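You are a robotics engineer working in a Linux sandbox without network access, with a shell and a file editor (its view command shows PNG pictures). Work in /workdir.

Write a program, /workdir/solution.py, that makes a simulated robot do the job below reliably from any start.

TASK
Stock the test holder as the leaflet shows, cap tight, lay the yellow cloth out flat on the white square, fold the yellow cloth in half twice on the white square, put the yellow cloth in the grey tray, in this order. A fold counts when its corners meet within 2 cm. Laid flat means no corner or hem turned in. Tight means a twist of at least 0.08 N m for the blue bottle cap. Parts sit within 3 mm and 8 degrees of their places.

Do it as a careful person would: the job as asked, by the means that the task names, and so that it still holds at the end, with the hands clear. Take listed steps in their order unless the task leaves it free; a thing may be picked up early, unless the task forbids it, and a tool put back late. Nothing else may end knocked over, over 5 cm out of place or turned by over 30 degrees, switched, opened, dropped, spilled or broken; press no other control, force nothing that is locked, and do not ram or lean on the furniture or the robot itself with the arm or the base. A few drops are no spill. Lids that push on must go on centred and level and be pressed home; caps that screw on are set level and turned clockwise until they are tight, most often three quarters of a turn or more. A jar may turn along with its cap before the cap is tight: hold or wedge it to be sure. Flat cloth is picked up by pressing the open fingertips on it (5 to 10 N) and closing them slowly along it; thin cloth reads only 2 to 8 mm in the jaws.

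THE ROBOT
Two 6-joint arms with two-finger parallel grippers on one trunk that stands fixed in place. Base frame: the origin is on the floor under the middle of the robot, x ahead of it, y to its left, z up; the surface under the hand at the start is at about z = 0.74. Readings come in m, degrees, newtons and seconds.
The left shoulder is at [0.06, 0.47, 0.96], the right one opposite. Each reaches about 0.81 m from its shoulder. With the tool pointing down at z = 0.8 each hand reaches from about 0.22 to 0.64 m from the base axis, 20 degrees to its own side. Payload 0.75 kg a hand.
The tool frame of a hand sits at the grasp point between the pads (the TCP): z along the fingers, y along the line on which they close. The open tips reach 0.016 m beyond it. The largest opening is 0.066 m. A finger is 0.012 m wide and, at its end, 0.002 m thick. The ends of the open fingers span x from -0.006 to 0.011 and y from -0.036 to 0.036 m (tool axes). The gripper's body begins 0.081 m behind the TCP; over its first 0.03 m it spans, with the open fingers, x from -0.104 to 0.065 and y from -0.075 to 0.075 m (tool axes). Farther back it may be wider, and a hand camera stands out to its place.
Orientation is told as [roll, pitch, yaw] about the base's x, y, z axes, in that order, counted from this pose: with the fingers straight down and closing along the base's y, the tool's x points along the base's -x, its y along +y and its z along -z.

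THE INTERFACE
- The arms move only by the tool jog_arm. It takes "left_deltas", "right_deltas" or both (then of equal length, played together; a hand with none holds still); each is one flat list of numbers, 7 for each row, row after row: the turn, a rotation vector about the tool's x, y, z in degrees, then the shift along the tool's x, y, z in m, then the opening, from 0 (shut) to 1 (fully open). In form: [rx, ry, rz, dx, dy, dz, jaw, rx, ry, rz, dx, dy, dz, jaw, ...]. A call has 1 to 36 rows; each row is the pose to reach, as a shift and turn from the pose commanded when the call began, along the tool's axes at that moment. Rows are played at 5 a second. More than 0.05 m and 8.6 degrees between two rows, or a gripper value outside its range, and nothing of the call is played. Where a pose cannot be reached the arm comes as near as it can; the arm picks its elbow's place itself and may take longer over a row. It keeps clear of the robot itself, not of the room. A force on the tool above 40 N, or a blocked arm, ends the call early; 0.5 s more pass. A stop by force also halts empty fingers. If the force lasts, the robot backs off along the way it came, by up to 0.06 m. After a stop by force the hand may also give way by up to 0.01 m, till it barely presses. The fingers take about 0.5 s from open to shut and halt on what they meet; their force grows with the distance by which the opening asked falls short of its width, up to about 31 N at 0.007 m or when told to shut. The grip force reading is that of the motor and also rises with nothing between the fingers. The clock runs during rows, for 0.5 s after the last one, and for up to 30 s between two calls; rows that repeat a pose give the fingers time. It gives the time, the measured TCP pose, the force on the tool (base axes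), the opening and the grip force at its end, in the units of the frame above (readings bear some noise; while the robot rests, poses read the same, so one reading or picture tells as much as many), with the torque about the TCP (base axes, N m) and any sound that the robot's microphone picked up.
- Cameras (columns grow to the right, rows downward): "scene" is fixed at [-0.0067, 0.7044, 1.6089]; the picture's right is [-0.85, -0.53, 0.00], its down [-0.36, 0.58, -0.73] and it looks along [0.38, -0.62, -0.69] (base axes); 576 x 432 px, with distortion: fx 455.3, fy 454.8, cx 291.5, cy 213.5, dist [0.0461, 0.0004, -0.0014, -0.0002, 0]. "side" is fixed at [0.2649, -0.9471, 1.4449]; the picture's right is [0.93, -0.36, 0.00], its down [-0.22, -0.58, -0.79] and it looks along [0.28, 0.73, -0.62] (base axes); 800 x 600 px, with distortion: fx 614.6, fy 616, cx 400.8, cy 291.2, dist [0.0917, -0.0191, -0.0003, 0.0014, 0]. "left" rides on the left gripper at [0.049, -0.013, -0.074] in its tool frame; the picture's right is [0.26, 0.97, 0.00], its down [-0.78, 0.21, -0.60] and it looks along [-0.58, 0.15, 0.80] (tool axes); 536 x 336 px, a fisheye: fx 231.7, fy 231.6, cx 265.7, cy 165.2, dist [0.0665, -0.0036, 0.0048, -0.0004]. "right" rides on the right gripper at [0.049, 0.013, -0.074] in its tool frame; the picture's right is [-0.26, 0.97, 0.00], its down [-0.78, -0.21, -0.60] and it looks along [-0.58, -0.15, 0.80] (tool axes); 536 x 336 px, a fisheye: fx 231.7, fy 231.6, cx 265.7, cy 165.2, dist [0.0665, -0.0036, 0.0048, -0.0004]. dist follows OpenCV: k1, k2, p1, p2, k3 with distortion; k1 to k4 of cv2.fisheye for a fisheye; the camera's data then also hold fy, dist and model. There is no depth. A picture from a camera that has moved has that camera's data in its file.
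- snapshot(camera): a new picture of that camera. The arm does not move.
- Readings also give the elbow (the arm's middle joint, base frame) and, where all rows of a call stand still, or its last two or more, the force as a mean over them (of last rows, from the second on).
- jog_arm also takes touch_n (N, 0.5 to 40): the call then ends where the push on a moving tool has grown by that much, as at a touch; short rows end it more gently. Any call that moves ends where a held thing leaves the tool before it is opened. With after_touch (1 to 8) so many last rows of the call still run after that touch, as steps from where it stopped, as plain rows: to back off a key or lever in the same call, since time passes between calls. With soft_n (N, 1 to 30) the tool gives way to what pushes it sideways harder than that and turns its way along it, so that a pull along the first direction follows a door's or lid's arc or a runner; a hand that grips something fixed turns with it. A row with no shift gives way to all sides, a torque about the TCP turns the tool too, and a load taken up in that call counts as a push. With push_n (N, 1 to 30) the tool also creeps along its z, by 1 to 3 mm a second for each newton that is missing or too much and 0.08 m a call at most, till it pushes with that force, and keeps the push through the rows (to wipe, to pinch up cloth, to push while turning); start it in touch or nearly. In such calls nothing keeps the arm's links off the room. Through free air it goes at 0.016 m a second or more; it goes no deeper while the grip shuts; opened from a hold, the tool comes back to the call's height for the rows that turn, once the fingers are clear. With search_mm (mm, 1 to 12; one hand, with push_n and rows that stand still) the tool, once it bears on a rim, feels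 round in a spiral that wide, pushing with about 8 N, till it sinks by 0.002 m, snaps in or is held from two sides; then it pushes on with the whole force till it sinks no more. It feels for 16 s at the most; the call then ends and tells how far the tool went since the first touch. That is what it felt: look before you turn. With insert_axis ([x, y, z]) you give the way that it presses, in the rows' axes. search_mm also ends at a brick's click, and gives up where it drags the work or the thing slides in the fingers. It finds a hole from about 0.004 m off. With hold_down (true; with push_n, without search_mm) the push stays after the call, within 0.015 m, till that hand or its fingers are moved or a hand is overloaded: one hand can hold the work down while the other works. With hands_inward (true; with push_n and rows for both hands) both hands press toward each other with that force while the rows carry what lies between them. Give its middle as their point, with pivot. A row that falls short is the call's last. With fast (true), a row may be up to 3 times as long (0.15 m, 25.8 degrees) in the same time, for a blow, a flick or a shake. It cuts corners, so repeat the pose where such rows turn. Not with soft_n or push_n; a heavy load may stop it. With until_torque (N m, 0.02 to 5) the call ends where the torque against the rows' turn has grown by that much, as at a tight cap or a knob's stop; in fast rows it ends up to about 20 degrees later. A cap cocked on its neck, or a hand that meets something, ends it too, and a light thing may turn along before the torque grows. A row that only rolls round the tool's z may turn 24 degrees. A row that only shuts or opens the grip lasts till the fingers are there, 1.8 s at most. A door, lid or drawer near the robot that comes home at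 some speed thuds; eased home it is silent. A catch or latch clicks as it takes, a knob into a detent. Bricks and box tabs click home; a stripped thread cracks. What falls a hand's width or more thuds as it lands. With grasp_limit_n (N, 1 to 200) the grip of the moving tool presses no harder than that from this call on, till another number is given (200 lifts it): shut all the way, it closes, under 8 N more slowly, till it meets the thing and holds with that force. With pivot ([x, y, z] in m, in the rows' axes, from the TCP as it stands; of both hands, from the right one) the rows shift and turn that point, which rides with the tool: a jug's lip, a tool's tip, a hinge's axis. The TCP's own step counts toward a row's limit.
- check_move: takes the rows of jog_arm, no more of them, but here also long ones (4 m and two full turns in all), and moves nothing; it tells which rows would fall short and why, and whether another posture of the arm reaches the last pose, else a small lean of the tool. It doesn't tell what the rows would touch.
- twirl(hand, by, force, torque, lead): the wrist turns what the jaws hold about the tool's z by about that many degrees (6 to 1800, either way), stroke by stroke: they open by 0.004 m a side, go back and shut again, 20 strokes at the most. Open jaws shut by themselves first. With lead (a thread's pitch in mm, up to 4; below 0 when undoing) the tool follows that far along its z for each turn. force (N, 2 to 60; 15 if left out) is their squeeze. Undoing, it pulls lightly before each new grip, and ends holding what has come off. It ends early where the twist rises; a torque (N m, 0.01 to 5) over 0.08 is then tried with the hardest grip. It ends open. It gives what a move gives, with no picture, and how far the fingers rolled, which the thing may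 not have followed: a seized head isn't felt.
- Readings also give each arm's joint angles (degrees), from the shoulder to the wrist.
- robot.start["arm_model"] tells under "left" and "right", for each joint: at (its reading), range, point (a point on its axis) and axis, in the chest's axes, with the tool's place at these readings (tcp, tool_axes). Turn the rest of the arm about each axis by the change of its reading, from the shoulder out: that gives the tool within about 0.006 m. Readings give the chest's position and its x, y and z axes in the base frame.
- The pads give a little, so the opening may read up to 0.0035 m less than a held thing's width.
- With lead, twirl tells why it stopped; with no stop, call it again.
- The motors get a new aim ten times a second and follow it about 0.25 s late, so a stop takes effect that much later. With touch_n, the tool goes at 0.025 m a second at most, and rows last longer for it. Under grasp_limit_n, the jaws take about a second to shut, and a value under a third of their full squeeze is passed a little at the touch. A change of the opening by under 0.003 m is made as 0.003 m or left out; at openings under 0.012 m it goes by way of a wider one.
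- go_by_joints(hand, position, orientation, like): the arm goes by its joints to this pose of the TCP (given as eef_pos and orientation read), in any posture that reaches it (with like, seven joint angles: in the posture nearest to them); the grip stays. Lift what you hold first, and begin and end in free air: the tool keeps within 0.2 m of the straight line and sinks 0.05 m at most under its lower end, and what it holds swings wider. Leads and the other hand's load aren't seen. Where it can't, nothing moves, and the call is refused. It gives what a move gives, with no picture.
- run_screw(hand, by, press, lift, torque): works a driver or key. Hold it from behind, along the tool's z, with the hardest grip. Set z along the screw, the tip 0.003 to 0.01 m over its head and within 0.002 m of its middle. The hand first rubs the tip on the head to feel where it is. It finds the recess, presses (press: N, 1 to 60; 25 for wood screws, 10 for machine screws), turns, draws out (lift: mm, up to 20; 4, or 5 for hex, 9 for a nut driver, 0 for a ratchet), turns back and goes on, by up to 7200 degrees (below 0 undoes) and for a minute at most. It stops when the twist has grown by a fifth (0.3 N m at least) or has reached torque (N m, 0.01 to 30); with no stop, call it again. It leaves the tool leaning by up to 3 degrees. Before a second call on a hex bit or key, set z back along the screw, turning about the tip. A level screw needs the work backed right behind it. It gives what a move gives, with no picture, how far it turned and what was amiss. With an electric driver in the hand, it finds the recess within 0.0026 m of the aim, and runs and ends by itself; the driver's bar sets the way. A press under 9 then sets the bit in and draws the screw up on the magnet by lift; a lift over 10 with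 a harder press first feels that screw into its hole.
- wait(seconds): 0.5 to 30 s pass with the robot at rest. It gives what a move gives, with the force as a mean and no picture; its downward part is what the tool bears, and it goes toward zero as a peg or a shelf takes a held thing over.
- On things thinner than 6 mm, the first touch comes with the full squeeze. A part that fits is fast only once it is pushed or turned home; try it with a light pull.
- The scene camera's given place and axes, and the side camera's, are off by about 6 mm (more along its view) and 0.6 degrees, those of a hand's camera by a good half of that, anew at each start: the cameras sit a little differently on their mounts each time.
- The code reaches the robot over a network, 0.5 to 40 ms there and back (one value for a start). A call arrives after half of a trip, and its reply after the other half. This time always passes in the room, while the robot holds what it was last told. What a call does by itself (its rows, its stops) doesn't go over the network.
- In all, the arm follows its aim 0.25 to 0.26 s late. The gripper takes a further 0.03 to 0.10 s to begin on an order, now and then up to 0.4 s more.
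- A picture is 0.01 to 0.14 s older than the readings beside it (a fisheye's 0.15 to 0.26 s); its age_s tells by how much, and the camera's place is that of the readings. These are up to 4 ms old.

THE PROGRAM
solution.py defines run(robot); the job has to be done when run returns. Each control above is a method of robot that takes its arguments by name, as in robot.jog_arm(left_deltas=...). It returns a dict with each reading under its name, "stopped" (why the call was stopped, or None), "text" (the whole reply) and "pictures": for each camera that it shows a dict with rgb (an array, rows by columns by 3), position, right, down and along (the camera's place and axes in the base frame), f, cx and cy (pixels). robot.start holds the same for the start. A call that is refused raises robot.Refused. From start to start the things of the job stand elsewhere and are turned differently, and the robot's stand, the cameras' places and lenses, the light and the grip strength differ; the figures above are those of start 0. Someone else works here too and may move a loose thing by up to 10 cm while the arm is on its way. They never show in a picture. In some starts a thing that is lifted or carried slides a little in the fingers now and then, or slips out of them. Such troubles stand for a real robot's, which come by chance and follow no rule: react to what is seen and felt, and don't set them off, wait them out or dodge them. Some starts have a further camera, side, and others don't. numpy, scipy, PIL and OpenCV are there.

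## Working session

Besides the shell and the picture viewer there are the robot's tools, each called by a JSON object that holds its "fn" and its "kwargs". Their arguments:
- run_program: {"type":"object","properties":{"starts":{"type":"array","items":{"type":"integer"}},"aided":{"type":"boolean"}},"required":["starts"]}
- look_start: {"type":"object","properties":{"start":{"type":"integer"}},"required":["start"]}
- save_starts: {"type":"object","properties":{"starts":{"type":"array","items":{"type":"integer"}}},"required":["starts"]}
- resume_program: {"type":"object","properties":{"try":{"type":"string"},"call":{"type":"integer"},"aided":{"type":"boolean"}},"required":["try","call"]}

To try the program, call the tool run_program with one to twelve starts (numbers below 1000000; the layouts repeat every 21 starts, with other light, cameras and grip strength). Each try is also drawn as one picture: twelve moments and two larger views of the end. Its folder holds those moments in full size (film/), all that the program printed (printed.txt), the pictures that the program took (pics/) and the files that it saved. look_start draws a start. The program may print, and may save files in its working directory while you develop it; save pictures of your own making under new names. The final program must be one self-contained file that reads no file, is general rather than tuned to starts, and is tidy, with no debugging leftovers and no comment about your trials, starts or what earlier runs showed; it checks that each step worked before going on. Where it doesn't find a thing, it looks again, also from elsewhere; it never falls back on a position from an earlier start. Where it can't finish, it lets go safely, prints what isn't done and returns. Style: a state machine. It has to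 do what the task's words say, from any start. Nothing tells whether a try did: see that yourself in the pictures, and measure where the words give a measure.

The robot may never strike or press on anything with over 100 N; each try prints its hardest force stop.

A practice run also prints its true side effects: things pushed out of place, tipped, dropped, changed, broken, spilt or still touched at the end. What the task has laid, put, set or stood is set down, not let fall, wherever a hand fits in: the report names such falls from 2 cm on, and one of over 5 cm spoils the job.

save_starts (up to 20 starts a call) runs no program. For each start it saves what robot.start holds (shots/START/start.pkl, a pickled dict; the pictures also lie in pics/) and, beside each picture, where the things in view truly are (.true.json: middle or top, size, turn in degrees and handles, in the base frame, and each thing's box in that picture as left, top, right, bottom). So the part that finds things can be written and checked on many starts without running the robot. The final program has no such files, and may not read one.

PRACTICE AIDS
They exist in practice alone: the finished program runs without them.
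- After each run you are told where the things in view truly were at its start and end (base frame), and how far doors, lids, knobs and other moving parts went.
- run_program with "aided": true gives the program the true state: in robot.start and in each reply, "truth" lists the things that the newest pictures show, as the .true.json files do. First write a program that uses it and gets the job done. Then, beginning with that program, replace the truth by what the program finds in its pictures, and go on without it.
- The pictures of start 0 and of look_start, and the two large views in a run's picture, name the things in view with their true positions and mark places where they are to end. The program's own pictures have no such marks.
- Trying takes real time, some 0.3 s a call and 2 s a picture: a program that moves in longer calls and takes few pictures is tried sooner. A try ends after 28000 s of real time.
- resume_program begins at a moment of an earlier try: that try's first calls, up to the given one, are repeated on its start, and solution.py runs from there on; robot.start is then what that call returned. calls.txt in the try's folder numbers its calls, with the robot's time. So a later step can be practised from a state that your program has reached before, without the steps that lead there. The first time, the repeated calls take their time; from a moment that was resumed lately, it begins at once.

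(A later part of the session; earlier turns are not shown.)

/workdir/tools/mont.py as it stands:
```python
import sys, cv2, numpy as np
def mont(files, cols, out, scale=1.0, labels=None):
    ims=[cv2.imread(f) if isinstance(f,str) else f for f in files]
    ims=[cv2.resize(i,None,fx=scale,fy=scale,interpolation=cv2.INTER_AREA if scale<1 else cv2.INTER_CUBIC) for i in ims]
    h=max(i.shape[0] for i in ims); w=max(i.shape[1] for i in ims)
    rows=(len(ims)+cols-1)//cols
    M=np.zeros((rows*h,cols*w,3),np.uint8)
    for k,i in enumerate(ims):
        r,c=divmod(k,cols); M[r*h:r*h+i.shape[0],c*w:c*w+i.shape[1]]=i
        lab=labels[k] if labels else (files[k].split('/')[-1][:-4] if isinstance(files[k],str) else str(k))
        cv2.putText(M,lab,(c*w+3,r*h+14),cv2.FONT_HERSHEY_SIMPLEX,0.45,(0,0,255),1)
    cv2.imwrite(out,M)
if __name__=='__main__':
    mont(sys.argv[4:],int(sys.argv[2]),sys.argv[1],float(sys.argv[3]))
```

View /workdir/view/a.png

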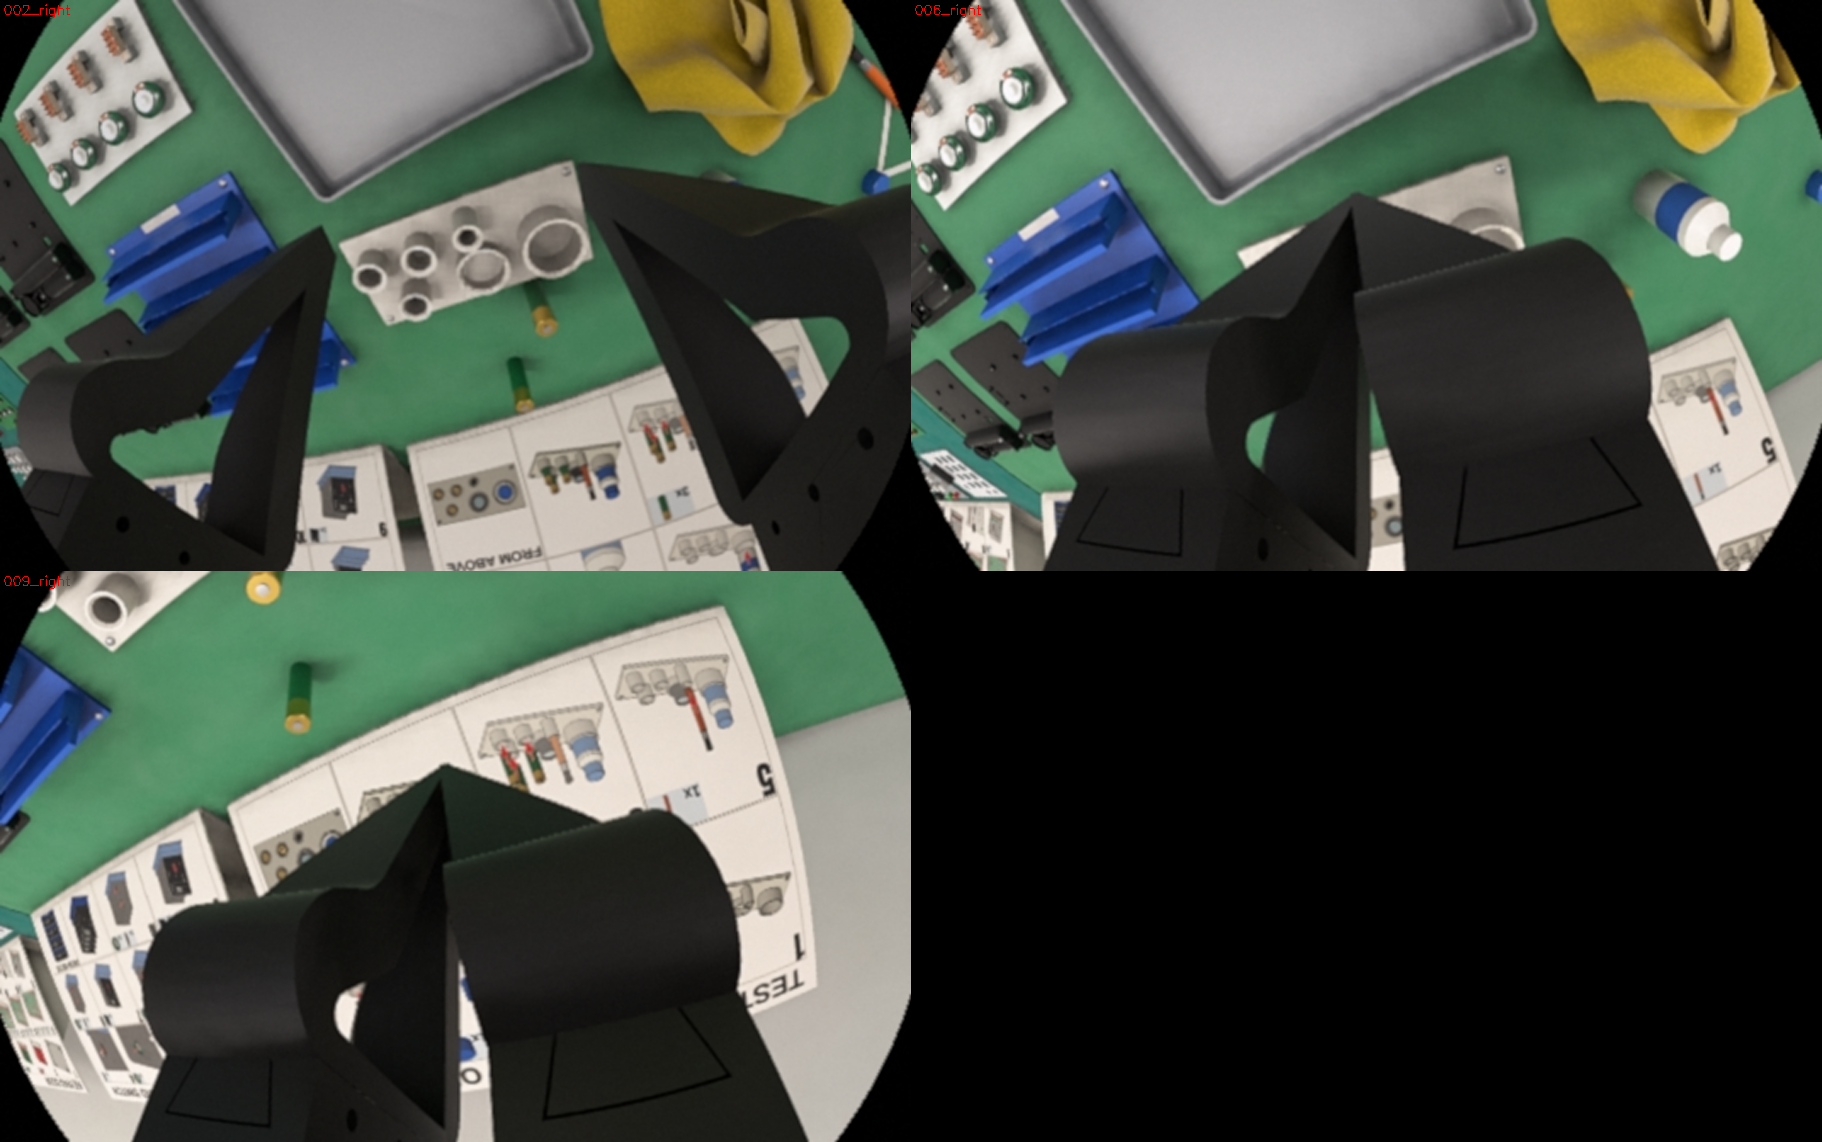

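View /workdir/view/b.png

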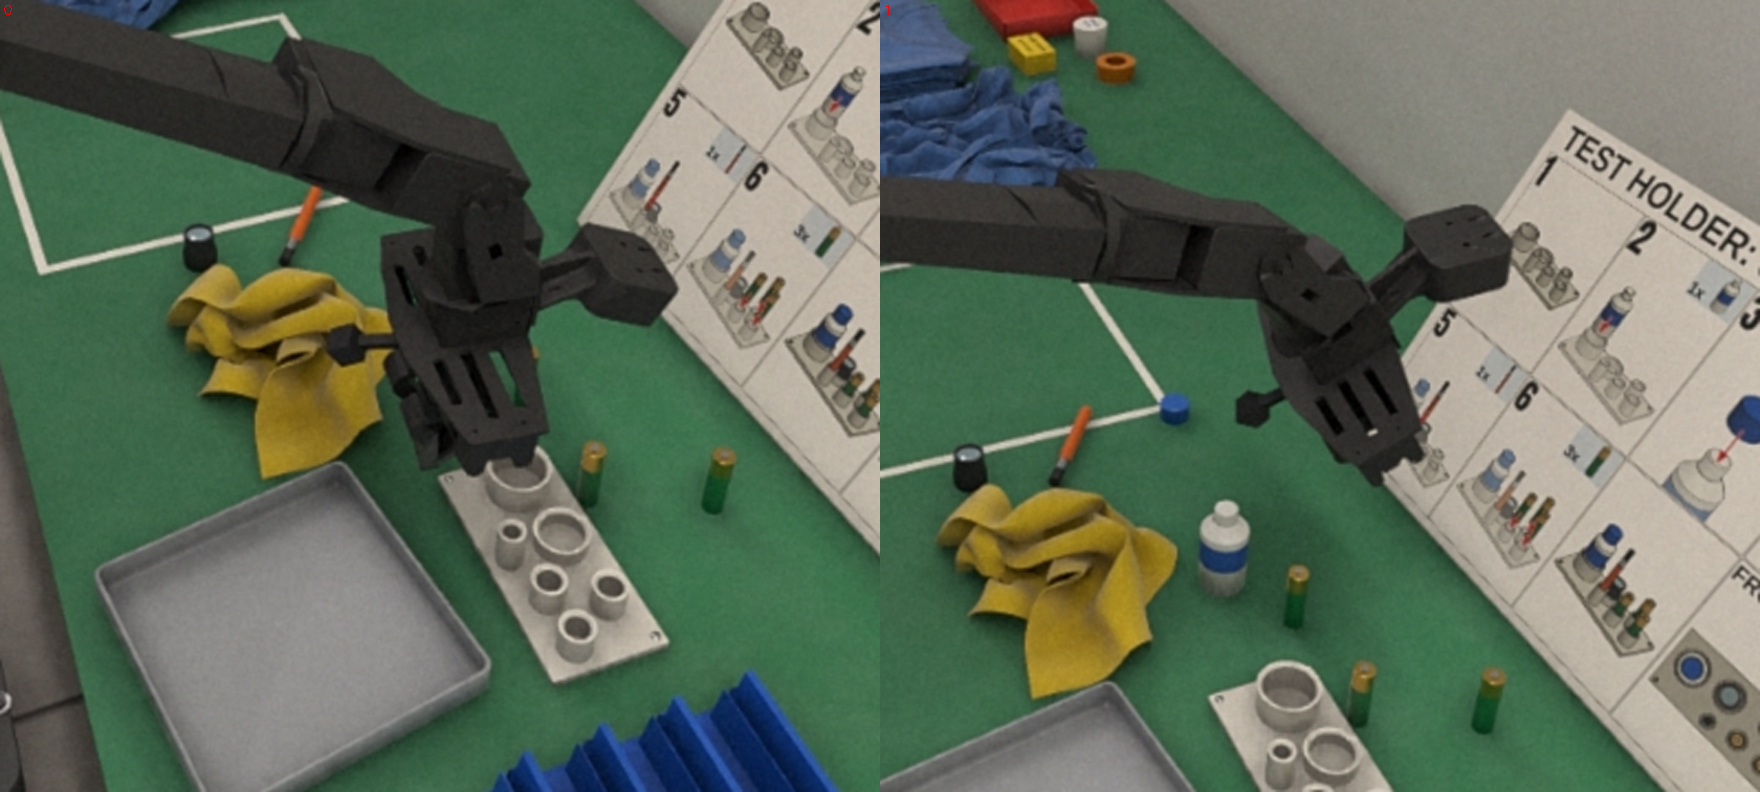

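```bash
cd /workdir; cat > solution.py <<'E'
import numpy as np, time, pickle, os
from scipy.spatial.transform import Rotation as Rot
def run(robot):
    s=robot.start
    rng=np.random.default_rng(1)
    sq=[t for t in s['truth'] if t['name']=='white square'][0]['top']
    log=[]
    def strip(r):
        r=dict(r); r['pictures']={c:{k:v for k,v in p.items()} for c,p in r['pictures'].items()}; return r
    log.append(('start',None,strip(s),None))
    SH={'left':np.array([0.06,0.47]),'right':np.array([0.06,-0.47])}
    robot.go_by_joints(hand='left',position=[0.35,0.55,1.02],orientation=[0,0,0])
    for hand,n in (('right',45),('left',25)):
        k=0
        while k<n:
            if hand=='right':
                tgt=np.array([rng.uniform(0.45,0.65),sq[1]+rng.uniform(-0.55,-0.1),0.75])
                if k<16: tgt=np.array([sq[0]+0.09,sq[1]-0.52,0.75])+rng.normal(0,0.01,3)
            else: tgt=np.array([rng.uniform(0.4,0.62),sq[1]+rng.uniform(-0.2,0.1),0.75])
            tilt=rng.choice([0,0,15,30,45]); roll=rng.choice([0,0,0,rng.uniform(-90,90),rng.uniform(-165,165)])
            az=np.degrees(np.arctan2(*(tgt[:2]-SH[hand])[::-1]))+rng.uniform(-25,25)
            R=Rot.from_euler('zyz',[roll,-tilt,az],degrees=True)
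            T=R.as_matrix()@np.diag([-1,1,-1.])
            cam=np.array([0.049,0,-0.074]); al=np.array([-0.45,0,0.89])
            d=rng.uniform(0.18,0.3)
            p=tgt-T@(al*d+cam)
            if p[2]<0.86 or (p+T@np.array([0.065,0,-0.08]))[2]<0.85 or (p+T@np.array([-0.104,0,-0.08]))[2]<0.85: continue
            if p[0]>0.63: continue
            try:
                r=robot.go_by_joints(hand=hand,position=p.tolist(),orientation=R.as_euler('xyz',degrees=True).tolist())
            except robot.Refused as e:
                print('refused',str(e)[:100]); continue
            r=robot.wait(seconds=0.7)
            q=robot.snapshot(camera=hand)
            log.append((hand,(p,T),strip(r),strip(q))); k+=1
        if hand=='right': robot.go_by_joints(hand='right',position=[0.35,-0.55,1.02],orientation=[0,0,0])
    pickle.dump(log,open('log.pkl','wb'))
E
```

```text
(no output)
```

{"fn": "run_program", "kwargs": {"starts": [0,4], "aided": true}}

```text
start 0: the program ran to its end; ended at 209 s after 232 calls; force stops 0; side effects: none; picture: runs/004_start0/film.png
truly, at the start (base frame, m): cleaner bottle middle [0.593, -0.317, 0.776], turned -40.0 degrees; black loupe middle [0.453, -0.145, 0.755], turned -119.0 degrees; orange brush middle [0.541, -0.136, 0.745], turned 144.0 degrees; green test cell middle [0.695, -0.495, 0.765], turned -111.0 degrees; green test cell middle [0.622, -0.463, 0.765], turned 171.0 degrees; green test cell middle [0.623, -0.372, 0.765], turned 175.0 degrees; blue bottle cap middle [0.637, -0.125, 0.747], turned -19.0 degrees; yellow cloth middle [0.479, -0.274, 0.762], its own corners [[0.45, -0.193, 0.741], [0.409, -0.285, 0.741], [0.429, -0.374, 0.742], [0.56, -0.272, 0.741]], 30% lying open; white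 square top [0.485, 0.04, 0.74], turned -90.0 degrees; grey tray top [0.405, -0.491, 0.743], turned -81.0 degrees; folded blue t-shirt middle [0.504, 0.686, 0.769], turned -89.0 degrees; grey tray middle [0.405, -0.491, 0.751], turned -81.0 degrees; blue t-shirt middle [0.555, 0.367, 0.757], its own corners (two of the hem, then the upper outer ends) [[0.4, 0.189, 0.767], [0.652, 0.311, 0.796], [0.694, 0.36, 0.799], [0.354, 0.491, 0.744]], the middle of its top edge [0.637, 0.487, 0.757], 30% lying open; silver power switch middle [0.355, -0.636, 0.757], turned -90.0 degrees; green safe speaker middle [0.397, -0.636, 0.756], turned -90.0 degrees; silver power switch middle [0.355, -0.672, 0.757], turned -90.0 degrees
truly, at the end (base frame, m): cleaner bottle middle [0.593, -0.317, 0.776], turned -40.0 degrees; black loupe middle [0.453, -0.145, 0.755], turned -119.0 degrees; orange brush middle [0.541, -0.136, 0.745], turned 144.0 degrees; green test cell middle [0.695, -0.495, 0.765], turned -111.0 degrees; green test cell middle [0.622, -0.463, 0.765], turned 171.0 degrees; green test cell middle [0.623, -0.372, 0.765], turned 175.0 degrees; blue bottle cap middle [0.637, -0.125, 0.747], turned -19.0 degrees; yellow cloth middle [0.479, -0.274, 0.762], its own corners [[0.45, -0.193, 0.741], [0.409, -0.285, 0.741], [0.429, -0.374, 0.742], [0.56, -0.272, 0.741]], 30% lying open; white square top [0.485, 0.04, 0.74], turned -90.0 degrees; grey tray top [0.405, -0.491, 0.743], turned -81.0 degrees; silver power switch middle [0.355, -0.636, 0.757], turned -90.0 degrees; green safe speaker middle [0.397, -0.636, 0.756], turned -90.0 degrees; grey tray middle [0.405, -0.491, 0.751], turned -81.0 degrees; silver power switch middle [0.355, -0.672, 0.757], turned -90.0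 degrees; green safe speaker middle [0.397, -0.672, 0.756], turned -90.0 degrees; silver power switch middle [0.355, -0.708, 0.757], turned -90.0 degrees
refused it found no way there; nothing moved
refused it found no way there; nothing moved
refused it found no way there; nothing moved
refused it found no way there; nothing moved
refused it found no way there; nothing moved
refused it found no way there; nothing moved
refused it found no way there; nothing moved
refused it found no way there; nothing moved
refused it found no way there; nothing moved
refused it found no way there; nothing moved
refused it found no way there; nothing moved
refused it found no way there; nothing moved
refused it found no way there; nothing moved
refused it found no way there; nothing moved
refused it found no way there; nothing moved
refused it found no way there; nothing moved
refused it found no way there; nothing moved
refused it found no way there; nothing moved
refused it found no way there; nothing moved
refused it found no way there; nothing moved

start 4: the program ran to its end; ended at 210 s after 220 calls; force stops 0; side effects: none; picture: runs/004_start4/film.png
truly, at the start (base frame, m): cleaner bottle middle [0.569, -0.221, 0.776], turned -24.0 degrees; black loupe middle [0.658, 0.072, 0.755], turned -139.0 degrees; orange brush middle [0.59, -0.083, 0.745], turned 173.0 degrees; green test cell middle [0.593, -0.411, 0.765], turned 3.0 degrees; green test cell middle [0.554, -0.154, 0.765], turned 102.0 degrees; green test cell middle [0.635, -0.148, 0.765], turned -33.0 degrees; blue bottle cap middle [0.527, 0.001, 0.747], turned -139.0 degrees; yellow cloth middle [0.359, -0.083, 0.759], its own corners [[0.318, -0.013, 0.741], [0.306, -0.11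, 0.741], [0.356, -0.18, 0.741], [0.435, -0.053, 0.741]], 28% lying open; white square top [0.435, 0.19, 0.74], turned -90.0 degrees; grey tray top [0.351, -0.321, 0.743], turned -92.0 degrees; grey tray middle [0.351, -0.321, 0.751], turned -92.0 degrees; green safe speaker middle [0.347, -0.486, 0.756], turned -90.0 degrees; silver power switch middle [0.305, -0.486, 0.757], turned -90.0 degrees; green safe speaker middle [0.347, -0.522, 0.756], turned -90.0 degrees; silver power switch middle [0.305, -0.522, 0.757], turned -90.0 degrees; green safe speaker middle [0.347, -0.558, 0.756], turned -90.0 degrees
truly, at the end (base frame, m): cleaner bottle middle [0.569, -0.221, 0.776], turned -24.0 degrees; black loupe middle [0.658, 0.072, 0.755], turned -139.0 degrees; orange brush middle [0.59, -0.083, 0.745], turned 173.0 degrees; green test cell middle [0.593, -0.411, 0.765], turned 3.0 degrees; green test cell middle [0.554, -0.154, 0.765], turned 102.0 degrees; green test cell middle [0.635, -0.148, 0.765], turned -33.0 degrees; blue bottle cap middle [0.527, 0.001, 0.747], turned -139.0 degrees; yellow cloth middle [0.359, -0.083, 0.759], its own corners [[0.318, -0.013, 0.741], [0.306, -0.11, 0.741], [0.356, -0.18, 0.741], [0.435, -0.053, 0.741]], 28% lying open; white square top [0.435, 0.19, 0.74], turned -90.0 degrees; grey tray top [0.351, -0.321, 0.743], turned -92.0 degrees; green safe speaker middle [0.347, -0.558, 0.756], turned -90.0 degrees; silver power switch middle [0.305, -0.558, 0.757], turned -90.0 degrees; green safe speaker middle [0.347, -0.522, 0.756], turned -90.0 degrees; silver power switch middle [0.305, -0.522, 0.757], turned -90.0 degrees; green safe speaker middle [0.347, -0.594, 0.756], turned -90.0 degrees; silver power switch middle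 [0.305, -0.594, 0.757], turned -90.0 degrees
refused it found no way there; nothing moved
refused it found no way there; nothing moved
refused it found no way there; nothing moved
refused it found no way there; nothing moved
refused it found no way there; nothing moved
refused it found no way there; nothing moved
refused it found no way there; nothing moved
refused it found no way there; nothing moved
```

```bash
cd /workdir; cat > tools/geo.py <<'E'
import numpy as np, cv2
from scipy.spatial.transform import Rotation as Rot
D0=np.diag([-1.,1,-1])
def tool(r,h):
    return np.array(r[h+'_eef_pos']), Rot.from_euler('xyz',r[h+'_orientation'],degrees=True).as_matrix()@D0
def camRt(p):
    R=np.stack([p['right'],p['down'],p['along']],1); u,s,vt=np.linalg.svd(R)
    return u@vt, np.array(p['position'],float)
def proj_cam(p,X):
    X=np.asarray(X,float); k=p['dist']
    if p['model']=='fisheye':
        r=np.hypot(X[...,0],X[...,1])+1e-12; th=np.arctan2(r,X[...,2]); t2=th*th
        s=th*(1+t2*(k[0]+t2*(k[1]+t2*(k[2]+t2*k[3]))))/r
        return np.stack([p['f']*X[...,0]*s+p['cx'],p['fy']*X[...,1]*s+p['cy']],-1)
    x=X[...,0]/X[...,2]; y=X[...,1]/X[...,2]; r2=x*x+y*y; s=1+r2*(k[0]+r2*(k[1]+r2*k[4]))
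    return np.stack([p['f']*(x*s+2*k[2]*x*y+k[3]*(r2+2*x*x))+p['cx'],p['fy']*(y*s+k[2]*(r2+2*y*y)+2*k[3]*x*y)+p['cy']],-1)
def proj(p,X,Rt=None):
    R,t=Rt or camRt(p)
    return proj_cam(p,(np.asarray(X)-t)@R)
E
python3 - <<'E'
import sys,pickle; sys.path.insert(0,'tools')
from geo import *; from mont import mont
L=pickle.load(open('runs/004_start0/log.pkl','rb'))
ims=[]
for h,c,r,q in L[1:][:24:2]:
    p=q['pictures'][h]; im=np.ascontiguousarray(p['rgb'][...,::-1])
    for t in q['truth']:
        if 'box' in t:
            b=t['box']; cv2.rectangle(im,tuple(b[:2]),tuple(b[2:]),(255,0,255),1)
        if 'size' in t and 'centre' in t:
            u=proj(p,t['centre']); cv2.circle(im,tuple(int(v) for v in u),2,(0,0,255),-1)
    ims.append(im)
mont(ims,3,'view/a.png')
print(L[5][3]['truth'][:3])
E
```

```text
[{'name': 'cleaner bottle', 'centre': [0.593, -0.317, 0.776], 'size': [0.034, 0.034, 0.072], 'yaw': -40.0, 'tilt': 0, 'foot_top_z': [0.74, 0.812]}, {'name': 'black loupe', 'centre': [0.453, -0.145, 0.755], 'size': [0.028, 0.028, 0.03], 'yaw': -119.0, 'tilt': 0, 'foot_top_z': [0.74, 0.77]}, {'name': 'orange brush', 'centre': [0.541, -0.136, 0.745], 'size': [0.01, 0.01, 0.096], 'yaw': 144.0, 'tilt': 90, 'foot_top_z': [0.739, 0.751]}]
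```

View /workdir/view/a.png

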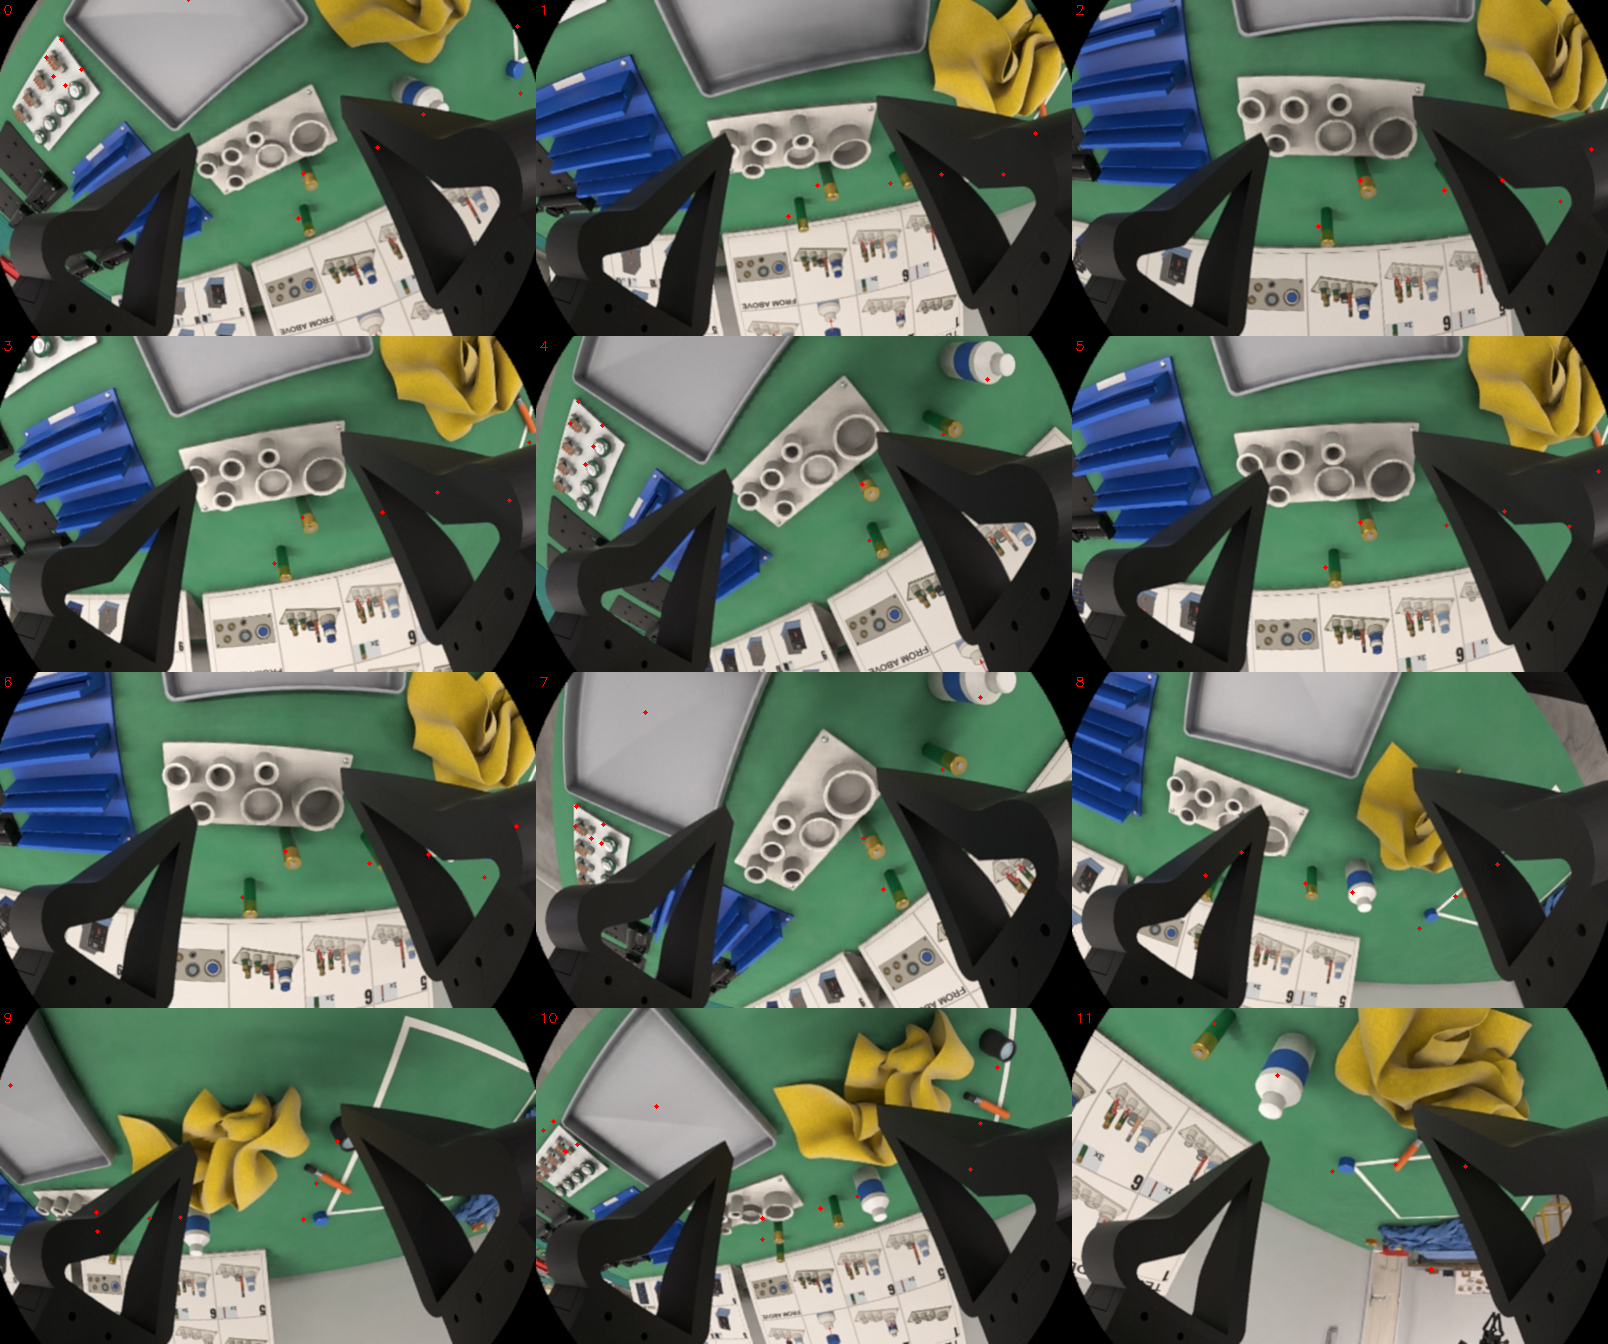

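```bash
cd /workdir; python3 - <<'E'
import sys,pickle; sys.path.insert(0,'tools')
from mont import mont
mont([f'shots/{i}/pics/000_right.png' for i in range(20,40)],4,'view/a.png',0.9,[str(i) for i in range(20,40)])
E
```

```text
(no output)
```

View /workdir/view/a.png

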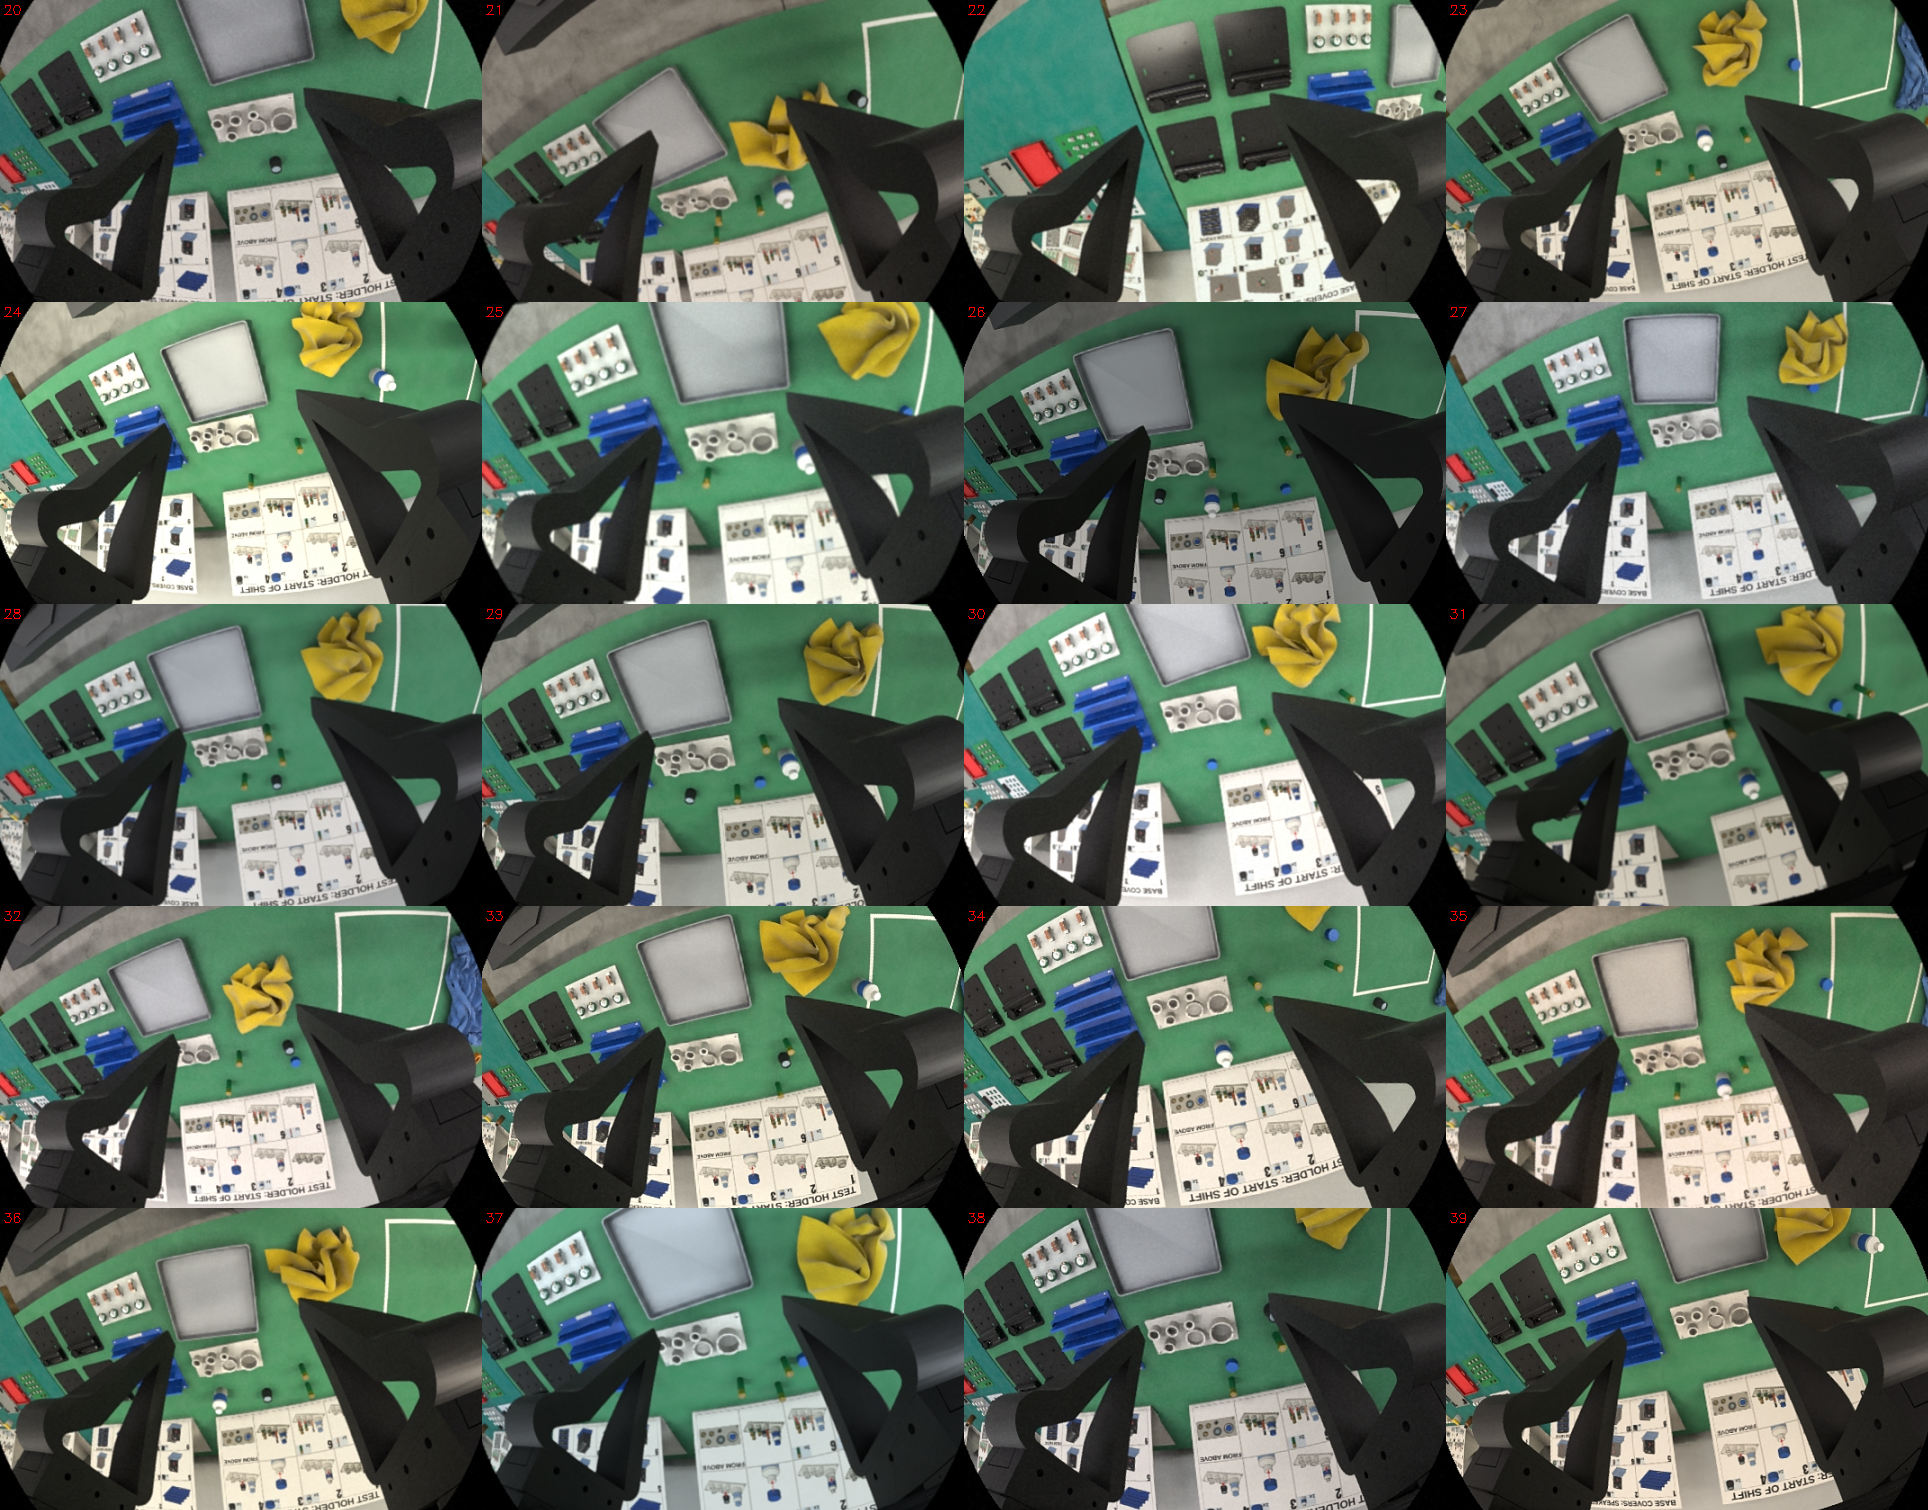

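```bash
cd /workdir; cat >> tools/geo.py <<'E'
def rays_cam(p,uv):
    uv=np.asarray(uv,float); k=p['dist']
    x=(uv[...,0]-p['cx'])/p['f']; y=(uv[...,1]-p['cy'])/p['fy']
    if p['model']=='fisheye':
        rd=np.hypot(x,y)+1e-12; th=rd.copy()
        for _ in range(12):
            t2=th*th; th=th-(th*(1+t2*(k[0]+t2*(k[1]+t2*(k[2]+t2*k[3]))))-rd)/(1+t2*(3*k[0]+t2*(5*k[1]+t2*(7*k[2]+9*t2*k[3]))))
        s=np.sin(th)/rd
        return np.stack([x*s,y*s,np.cos(th)],-1)
    a,b=x.copy(),y.copy()
    for _ in range(10):
        r2=a*a+b*b; s=1+r2*(k[0]+r2*(k[1]+r2*k[4]))
        a,b=(x-2*k[2]*a*b-k[3]*(r2+2*a*a))/s,(y-k[2]*(r2+2*b*b)-2*k[3]*a*b)/s
    d=np.stack([a,b,np.ones_like(a)],-1); return d/np.linalg.norm(d,axis=-1,keepdims=True)
E
cat > tools/sfm.py <<'E'
import sys,pickle; sys.path.insert(0,'tools')
from geo import *
from scipy.sparse import lil_matrix, coo_matrix, identity, diags
from scipy.sparse.linalg import spsolve
run=sys.argv[1]
L=pickle.load(open(f'runs/{run}/log.pkl','rb'))
V=[(h,q['pictures'][h],r) for h,c,r,q in L[1:]]
masks={}
for h in ('left','right'):
    st=np.array([p['rgb'].max(2) for hh,p,r in V if hh==h])
    m=(np.percentile(st,85,axis=0)<75).astype(np.uint8)
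    masks[h]=255*(1-cv2.dilate(m,np.ones((7,7),np.uint8)))
sift=cv2.SIFT_create(2500,contrastThreshold=0.012)
F=[]
for h,p,r in V:
    g=cv2.cvtColor(p['rgb'],cv2.COLOR_RGB2GRAY)
    k,d=sift.detectAndCompute(g,masks[h]); uv=np.array([a.pt for a in k])-0.25
    d=np.sqrt(d/d.sum(1,keepdims=True)); F.append((uv,d,rays_cam(p,uv)))
print([len(f[0]) for f in F])
P=[camRt(p) for h,p,r in V]
def matchall(P,tol,ratio,ransac):
    M=[]
    for i in range(len(V)):
        for j in range(i+1,len(V)):
            b=P[j][1]-P[i][1]
            if np.linalg.norm(b)>0.45: continue
            a=F[i][2]@P[i][0].T; c=F[j][2]@P[j][0].T
            n=np.cross(b,a); n/=np.linalg.norm(n,axis=1,keepdims=True)
            S=F[i][1]@F[j][1].T
            D=np.sqrt(np.maximum(2-2*S,0))
            o=np.argpartition(D,2,axis=1)[:,:2]; I=np.arange(len(D))
            sw=D[I,o[:,0]]>D[I,o[:,1]]; o[sw]=o[sw,::-1]
            ok=(D[I,o[:,0]]<ratio*D[I,o[:,1]])&(D.argmin(0)[o[:,0]]==I)&(np.abs((n*c[o[:,0]]).sum(1))<tol)
            ii=I[ok]; jj=o[ok,0]
            if len(ii)<12: continue
            if ransac:
                A=F[i][2][ii]; B=F[j][2][jj]; g=(A[:,2]>.3)&(B[:,2]>.3); ii=ii[g]; jj=jj[g]; A=A[g]; B=B[g]
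                if len(ii)<12: continue
                E,m=cv2.findEssentialMat(A[:,:2]/A[:,2:],B[:,:2]/B[:,2:],np.eye(3),cv2.RANSAC,0.999,0.004)
                if m is None or m.sum()<12: continue
                ii=ii[m[:,0]>0]; jj=jj[m[:,0]>0]
            M+= [((i,a_),(j,b_)) for a_,b_ in zip(ii,jj)]
    par={}
    def fd(x):
        while par.setdefault(x,x)!=x: par[x]=par[par[x]]; x=par[x]
        return x
    for a,b in M: par[fd(a)]=fd(b)
    T={}
    for x in list(par): T.setdefault(fd(x),[]).append(x)
    return [t for t in T.values() if len(t)>=3 and len({i for i,_ in t})==len(t)]
def tri(t,P):
    A=np.zeros((3,3)); b=np.zeros(3)
    for i,k in t:
        d=P[i][0]@F[i][2][k]; Q=np.eye(3)-np.outer(d,d); A+=Q; b+=Q@P[i][1]
    return np.linalg.solve(A+1e-9*np.eye(3),b),np.linalg.eigvalsh(A)[0]
def skew(v):
    z=np.zeros(len(v)); return np.stack([np.stack([z,-v[:,2],v[:,1]],1),np.stack([v[:,2],z,-v[:,0]],1),np.stack([-v[:,1],v[:,0],z],1)],1)
P0=[camRt(p) for h,p,r in V]
def ba(T,P,its):
    X=[];TT=[]
    for t in T:
        x,e=tri(t,P)
        if e>0.01 and 0.68<x[2]<1.1 and 0.2<x[0]<1.1: X.append(x); TT.append(t)
    X=np.array(X); ci=np.array([i for t in TT for i,k in t]); pi=np.array([n for n,t in enumerate(TT) for _ in t]); ob=np.array([F[i][2][k] for t in TT for i,k in t])
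    R=np.array([p[0] for p in P]); t=np.array([p[1] for p in P]); n=len(P)
    for it in range(its):
        d=X[pi]-t[ci]; l=np.linalg.norm(d,axis=1,keepdims=True); u=d/l; o=np.einsum('nij,nj->ni',R[ci],ob)
        e=(u-o)*231; en=np.linalg.norm(e,axis=1); c=max(0.5,12*0.7**it); w=1/np.sqrt(1+(en/c)**2)/0.5
        Ju=(np.eye(3)-u[:,:,None]*u[:,None,:])/l[:,:,None]*231
        J=np.concatenate([skew(o)*231,-Ju,Ju],2)*w[:,None,None]
        cols=np.concatenate([ci[:,None]*6+np.arange(6),6*n+pi[:,None]*3+np.arange(3)],1)
        rows=np.arange(len(ci)*3).reshape(-1,3)
        Js=coo_matrix((J.ravel(),(np.repeat(rows[:,:,None],9,2).ravel(),np.repeat(cols[:,None,:],3,1).ravel())),shape=(len(ci)*3,6*n+3*len(X))).tocsr()
        pr=np.concatenate([np.r_[Rot.from_matrix(R[i]@P0[i][0].T).as_rotvec(),t[i]-P0[i][1]] for i in range(n)]+[np.zeros(3*len(X))])
        W=np.r_[np.tile([1/.1**2]*3+[1/.02**2]*3,n),np.full(3*len(X),100.)]
        dx=spsolve((Js.T@Js+diags(W)).tocsc(),-(Js.T@(e*w[:,None]).ravel()+W*pr))
        dc=dx[:6*n].reshape(-1,6); R=Rot.from_rotvec(dc[:,:3]).as_matrix()@R; t=t+dc[:,3:]; X=X+dx[6*n:].reshape(-1,3)
    print(len(X),len(ci),'med',np.median(en))
    cnt=np.bincount(ci[en<1],minlength=n)
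    return list(zip(R,t)),X,cnt
T=matchall(P,0.12,0.8,True); P,X,cnt=ba(T,P,18)
T=matchall(P,0.006,0.88,False); P,X,cnt=ba(T,P,18)
print(cnt)
pickle.dump((P,X,cnt),open(f'runs/{run}/sfm.pkl','wb'))
E
time python3 tools/sfm.py 004_start0; python3 tools/sfm.py 004_start4
```

```text
[850, 812, 932, 966, 708, 504, 711, 620, 761, 725, 765, 929, 639, 924, 617, 735, 562, 1034, 458, 482, 881, 692, 700, 740, 776, 638, 534, 485, 537, 445, 549, 509, 708, 587, 550, 576, 592, 764, 602, 438, 417, 720, 865, 513, 760, 399, 546, 962, 567, 705, 608, 824, 487, 706, 639, 542, 543, 519, 649, 712, 776, 528, 612, 532, 648, 529, 551, 568, 957, 593]
1550 8633 med 0.27349906162986287
1835 10188 med 0.29115282194991
[229 196 217 249 140  33 144  72 155 164 155 239 131 216 110  83  97 232
  78  65 201 107 123 162 164 121 102  76  47  47  91  67 141  98  79  80
  75 174 118  70  52 144 169  78 159  67  28  89  69 142  37 166 106 153
  74  57  29  70  66  69 118  92 131  71 107 118 100  91 131  94]
[715, 834, 732, 679, 649, 466, 702, 644, 650, 678, 697, 728, 701, 800, 639, 551, 632, 809, 553, 700, 615, 665, 702, 766, 537, 492, 499, 456, 540, 572, 472, 664, 649, 608, 703, 523, 483, 785, 853, 663, 703, 692, 560, 617, 579, 571, 519, 563, 722, 613, 495, 422, 658, 681, 627, 488, 554, 709, 613, 530, 470, 547, 387, 571, 748, 595, 610, 502, 613, 453]
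1421 8132 med 0.28482923459326637
1713 9360 med 0.2941898567883954
[186 167 104 150  83  30 140  55 155 138 101 152 103 171 125  52 124 143
  56 136  83  72 148 178  92  75  22  64  68  98  63  96  77  93 122  65
  61 180 170  86 167 106 135 100 109  79 110  53 109  71  62  48 135 146
 120  69 146 155  83  85  82  54  45  59 108  90 131  81 144  96]
real	0m53.010s
user	1m17.250s
sys	0m1.610s
```

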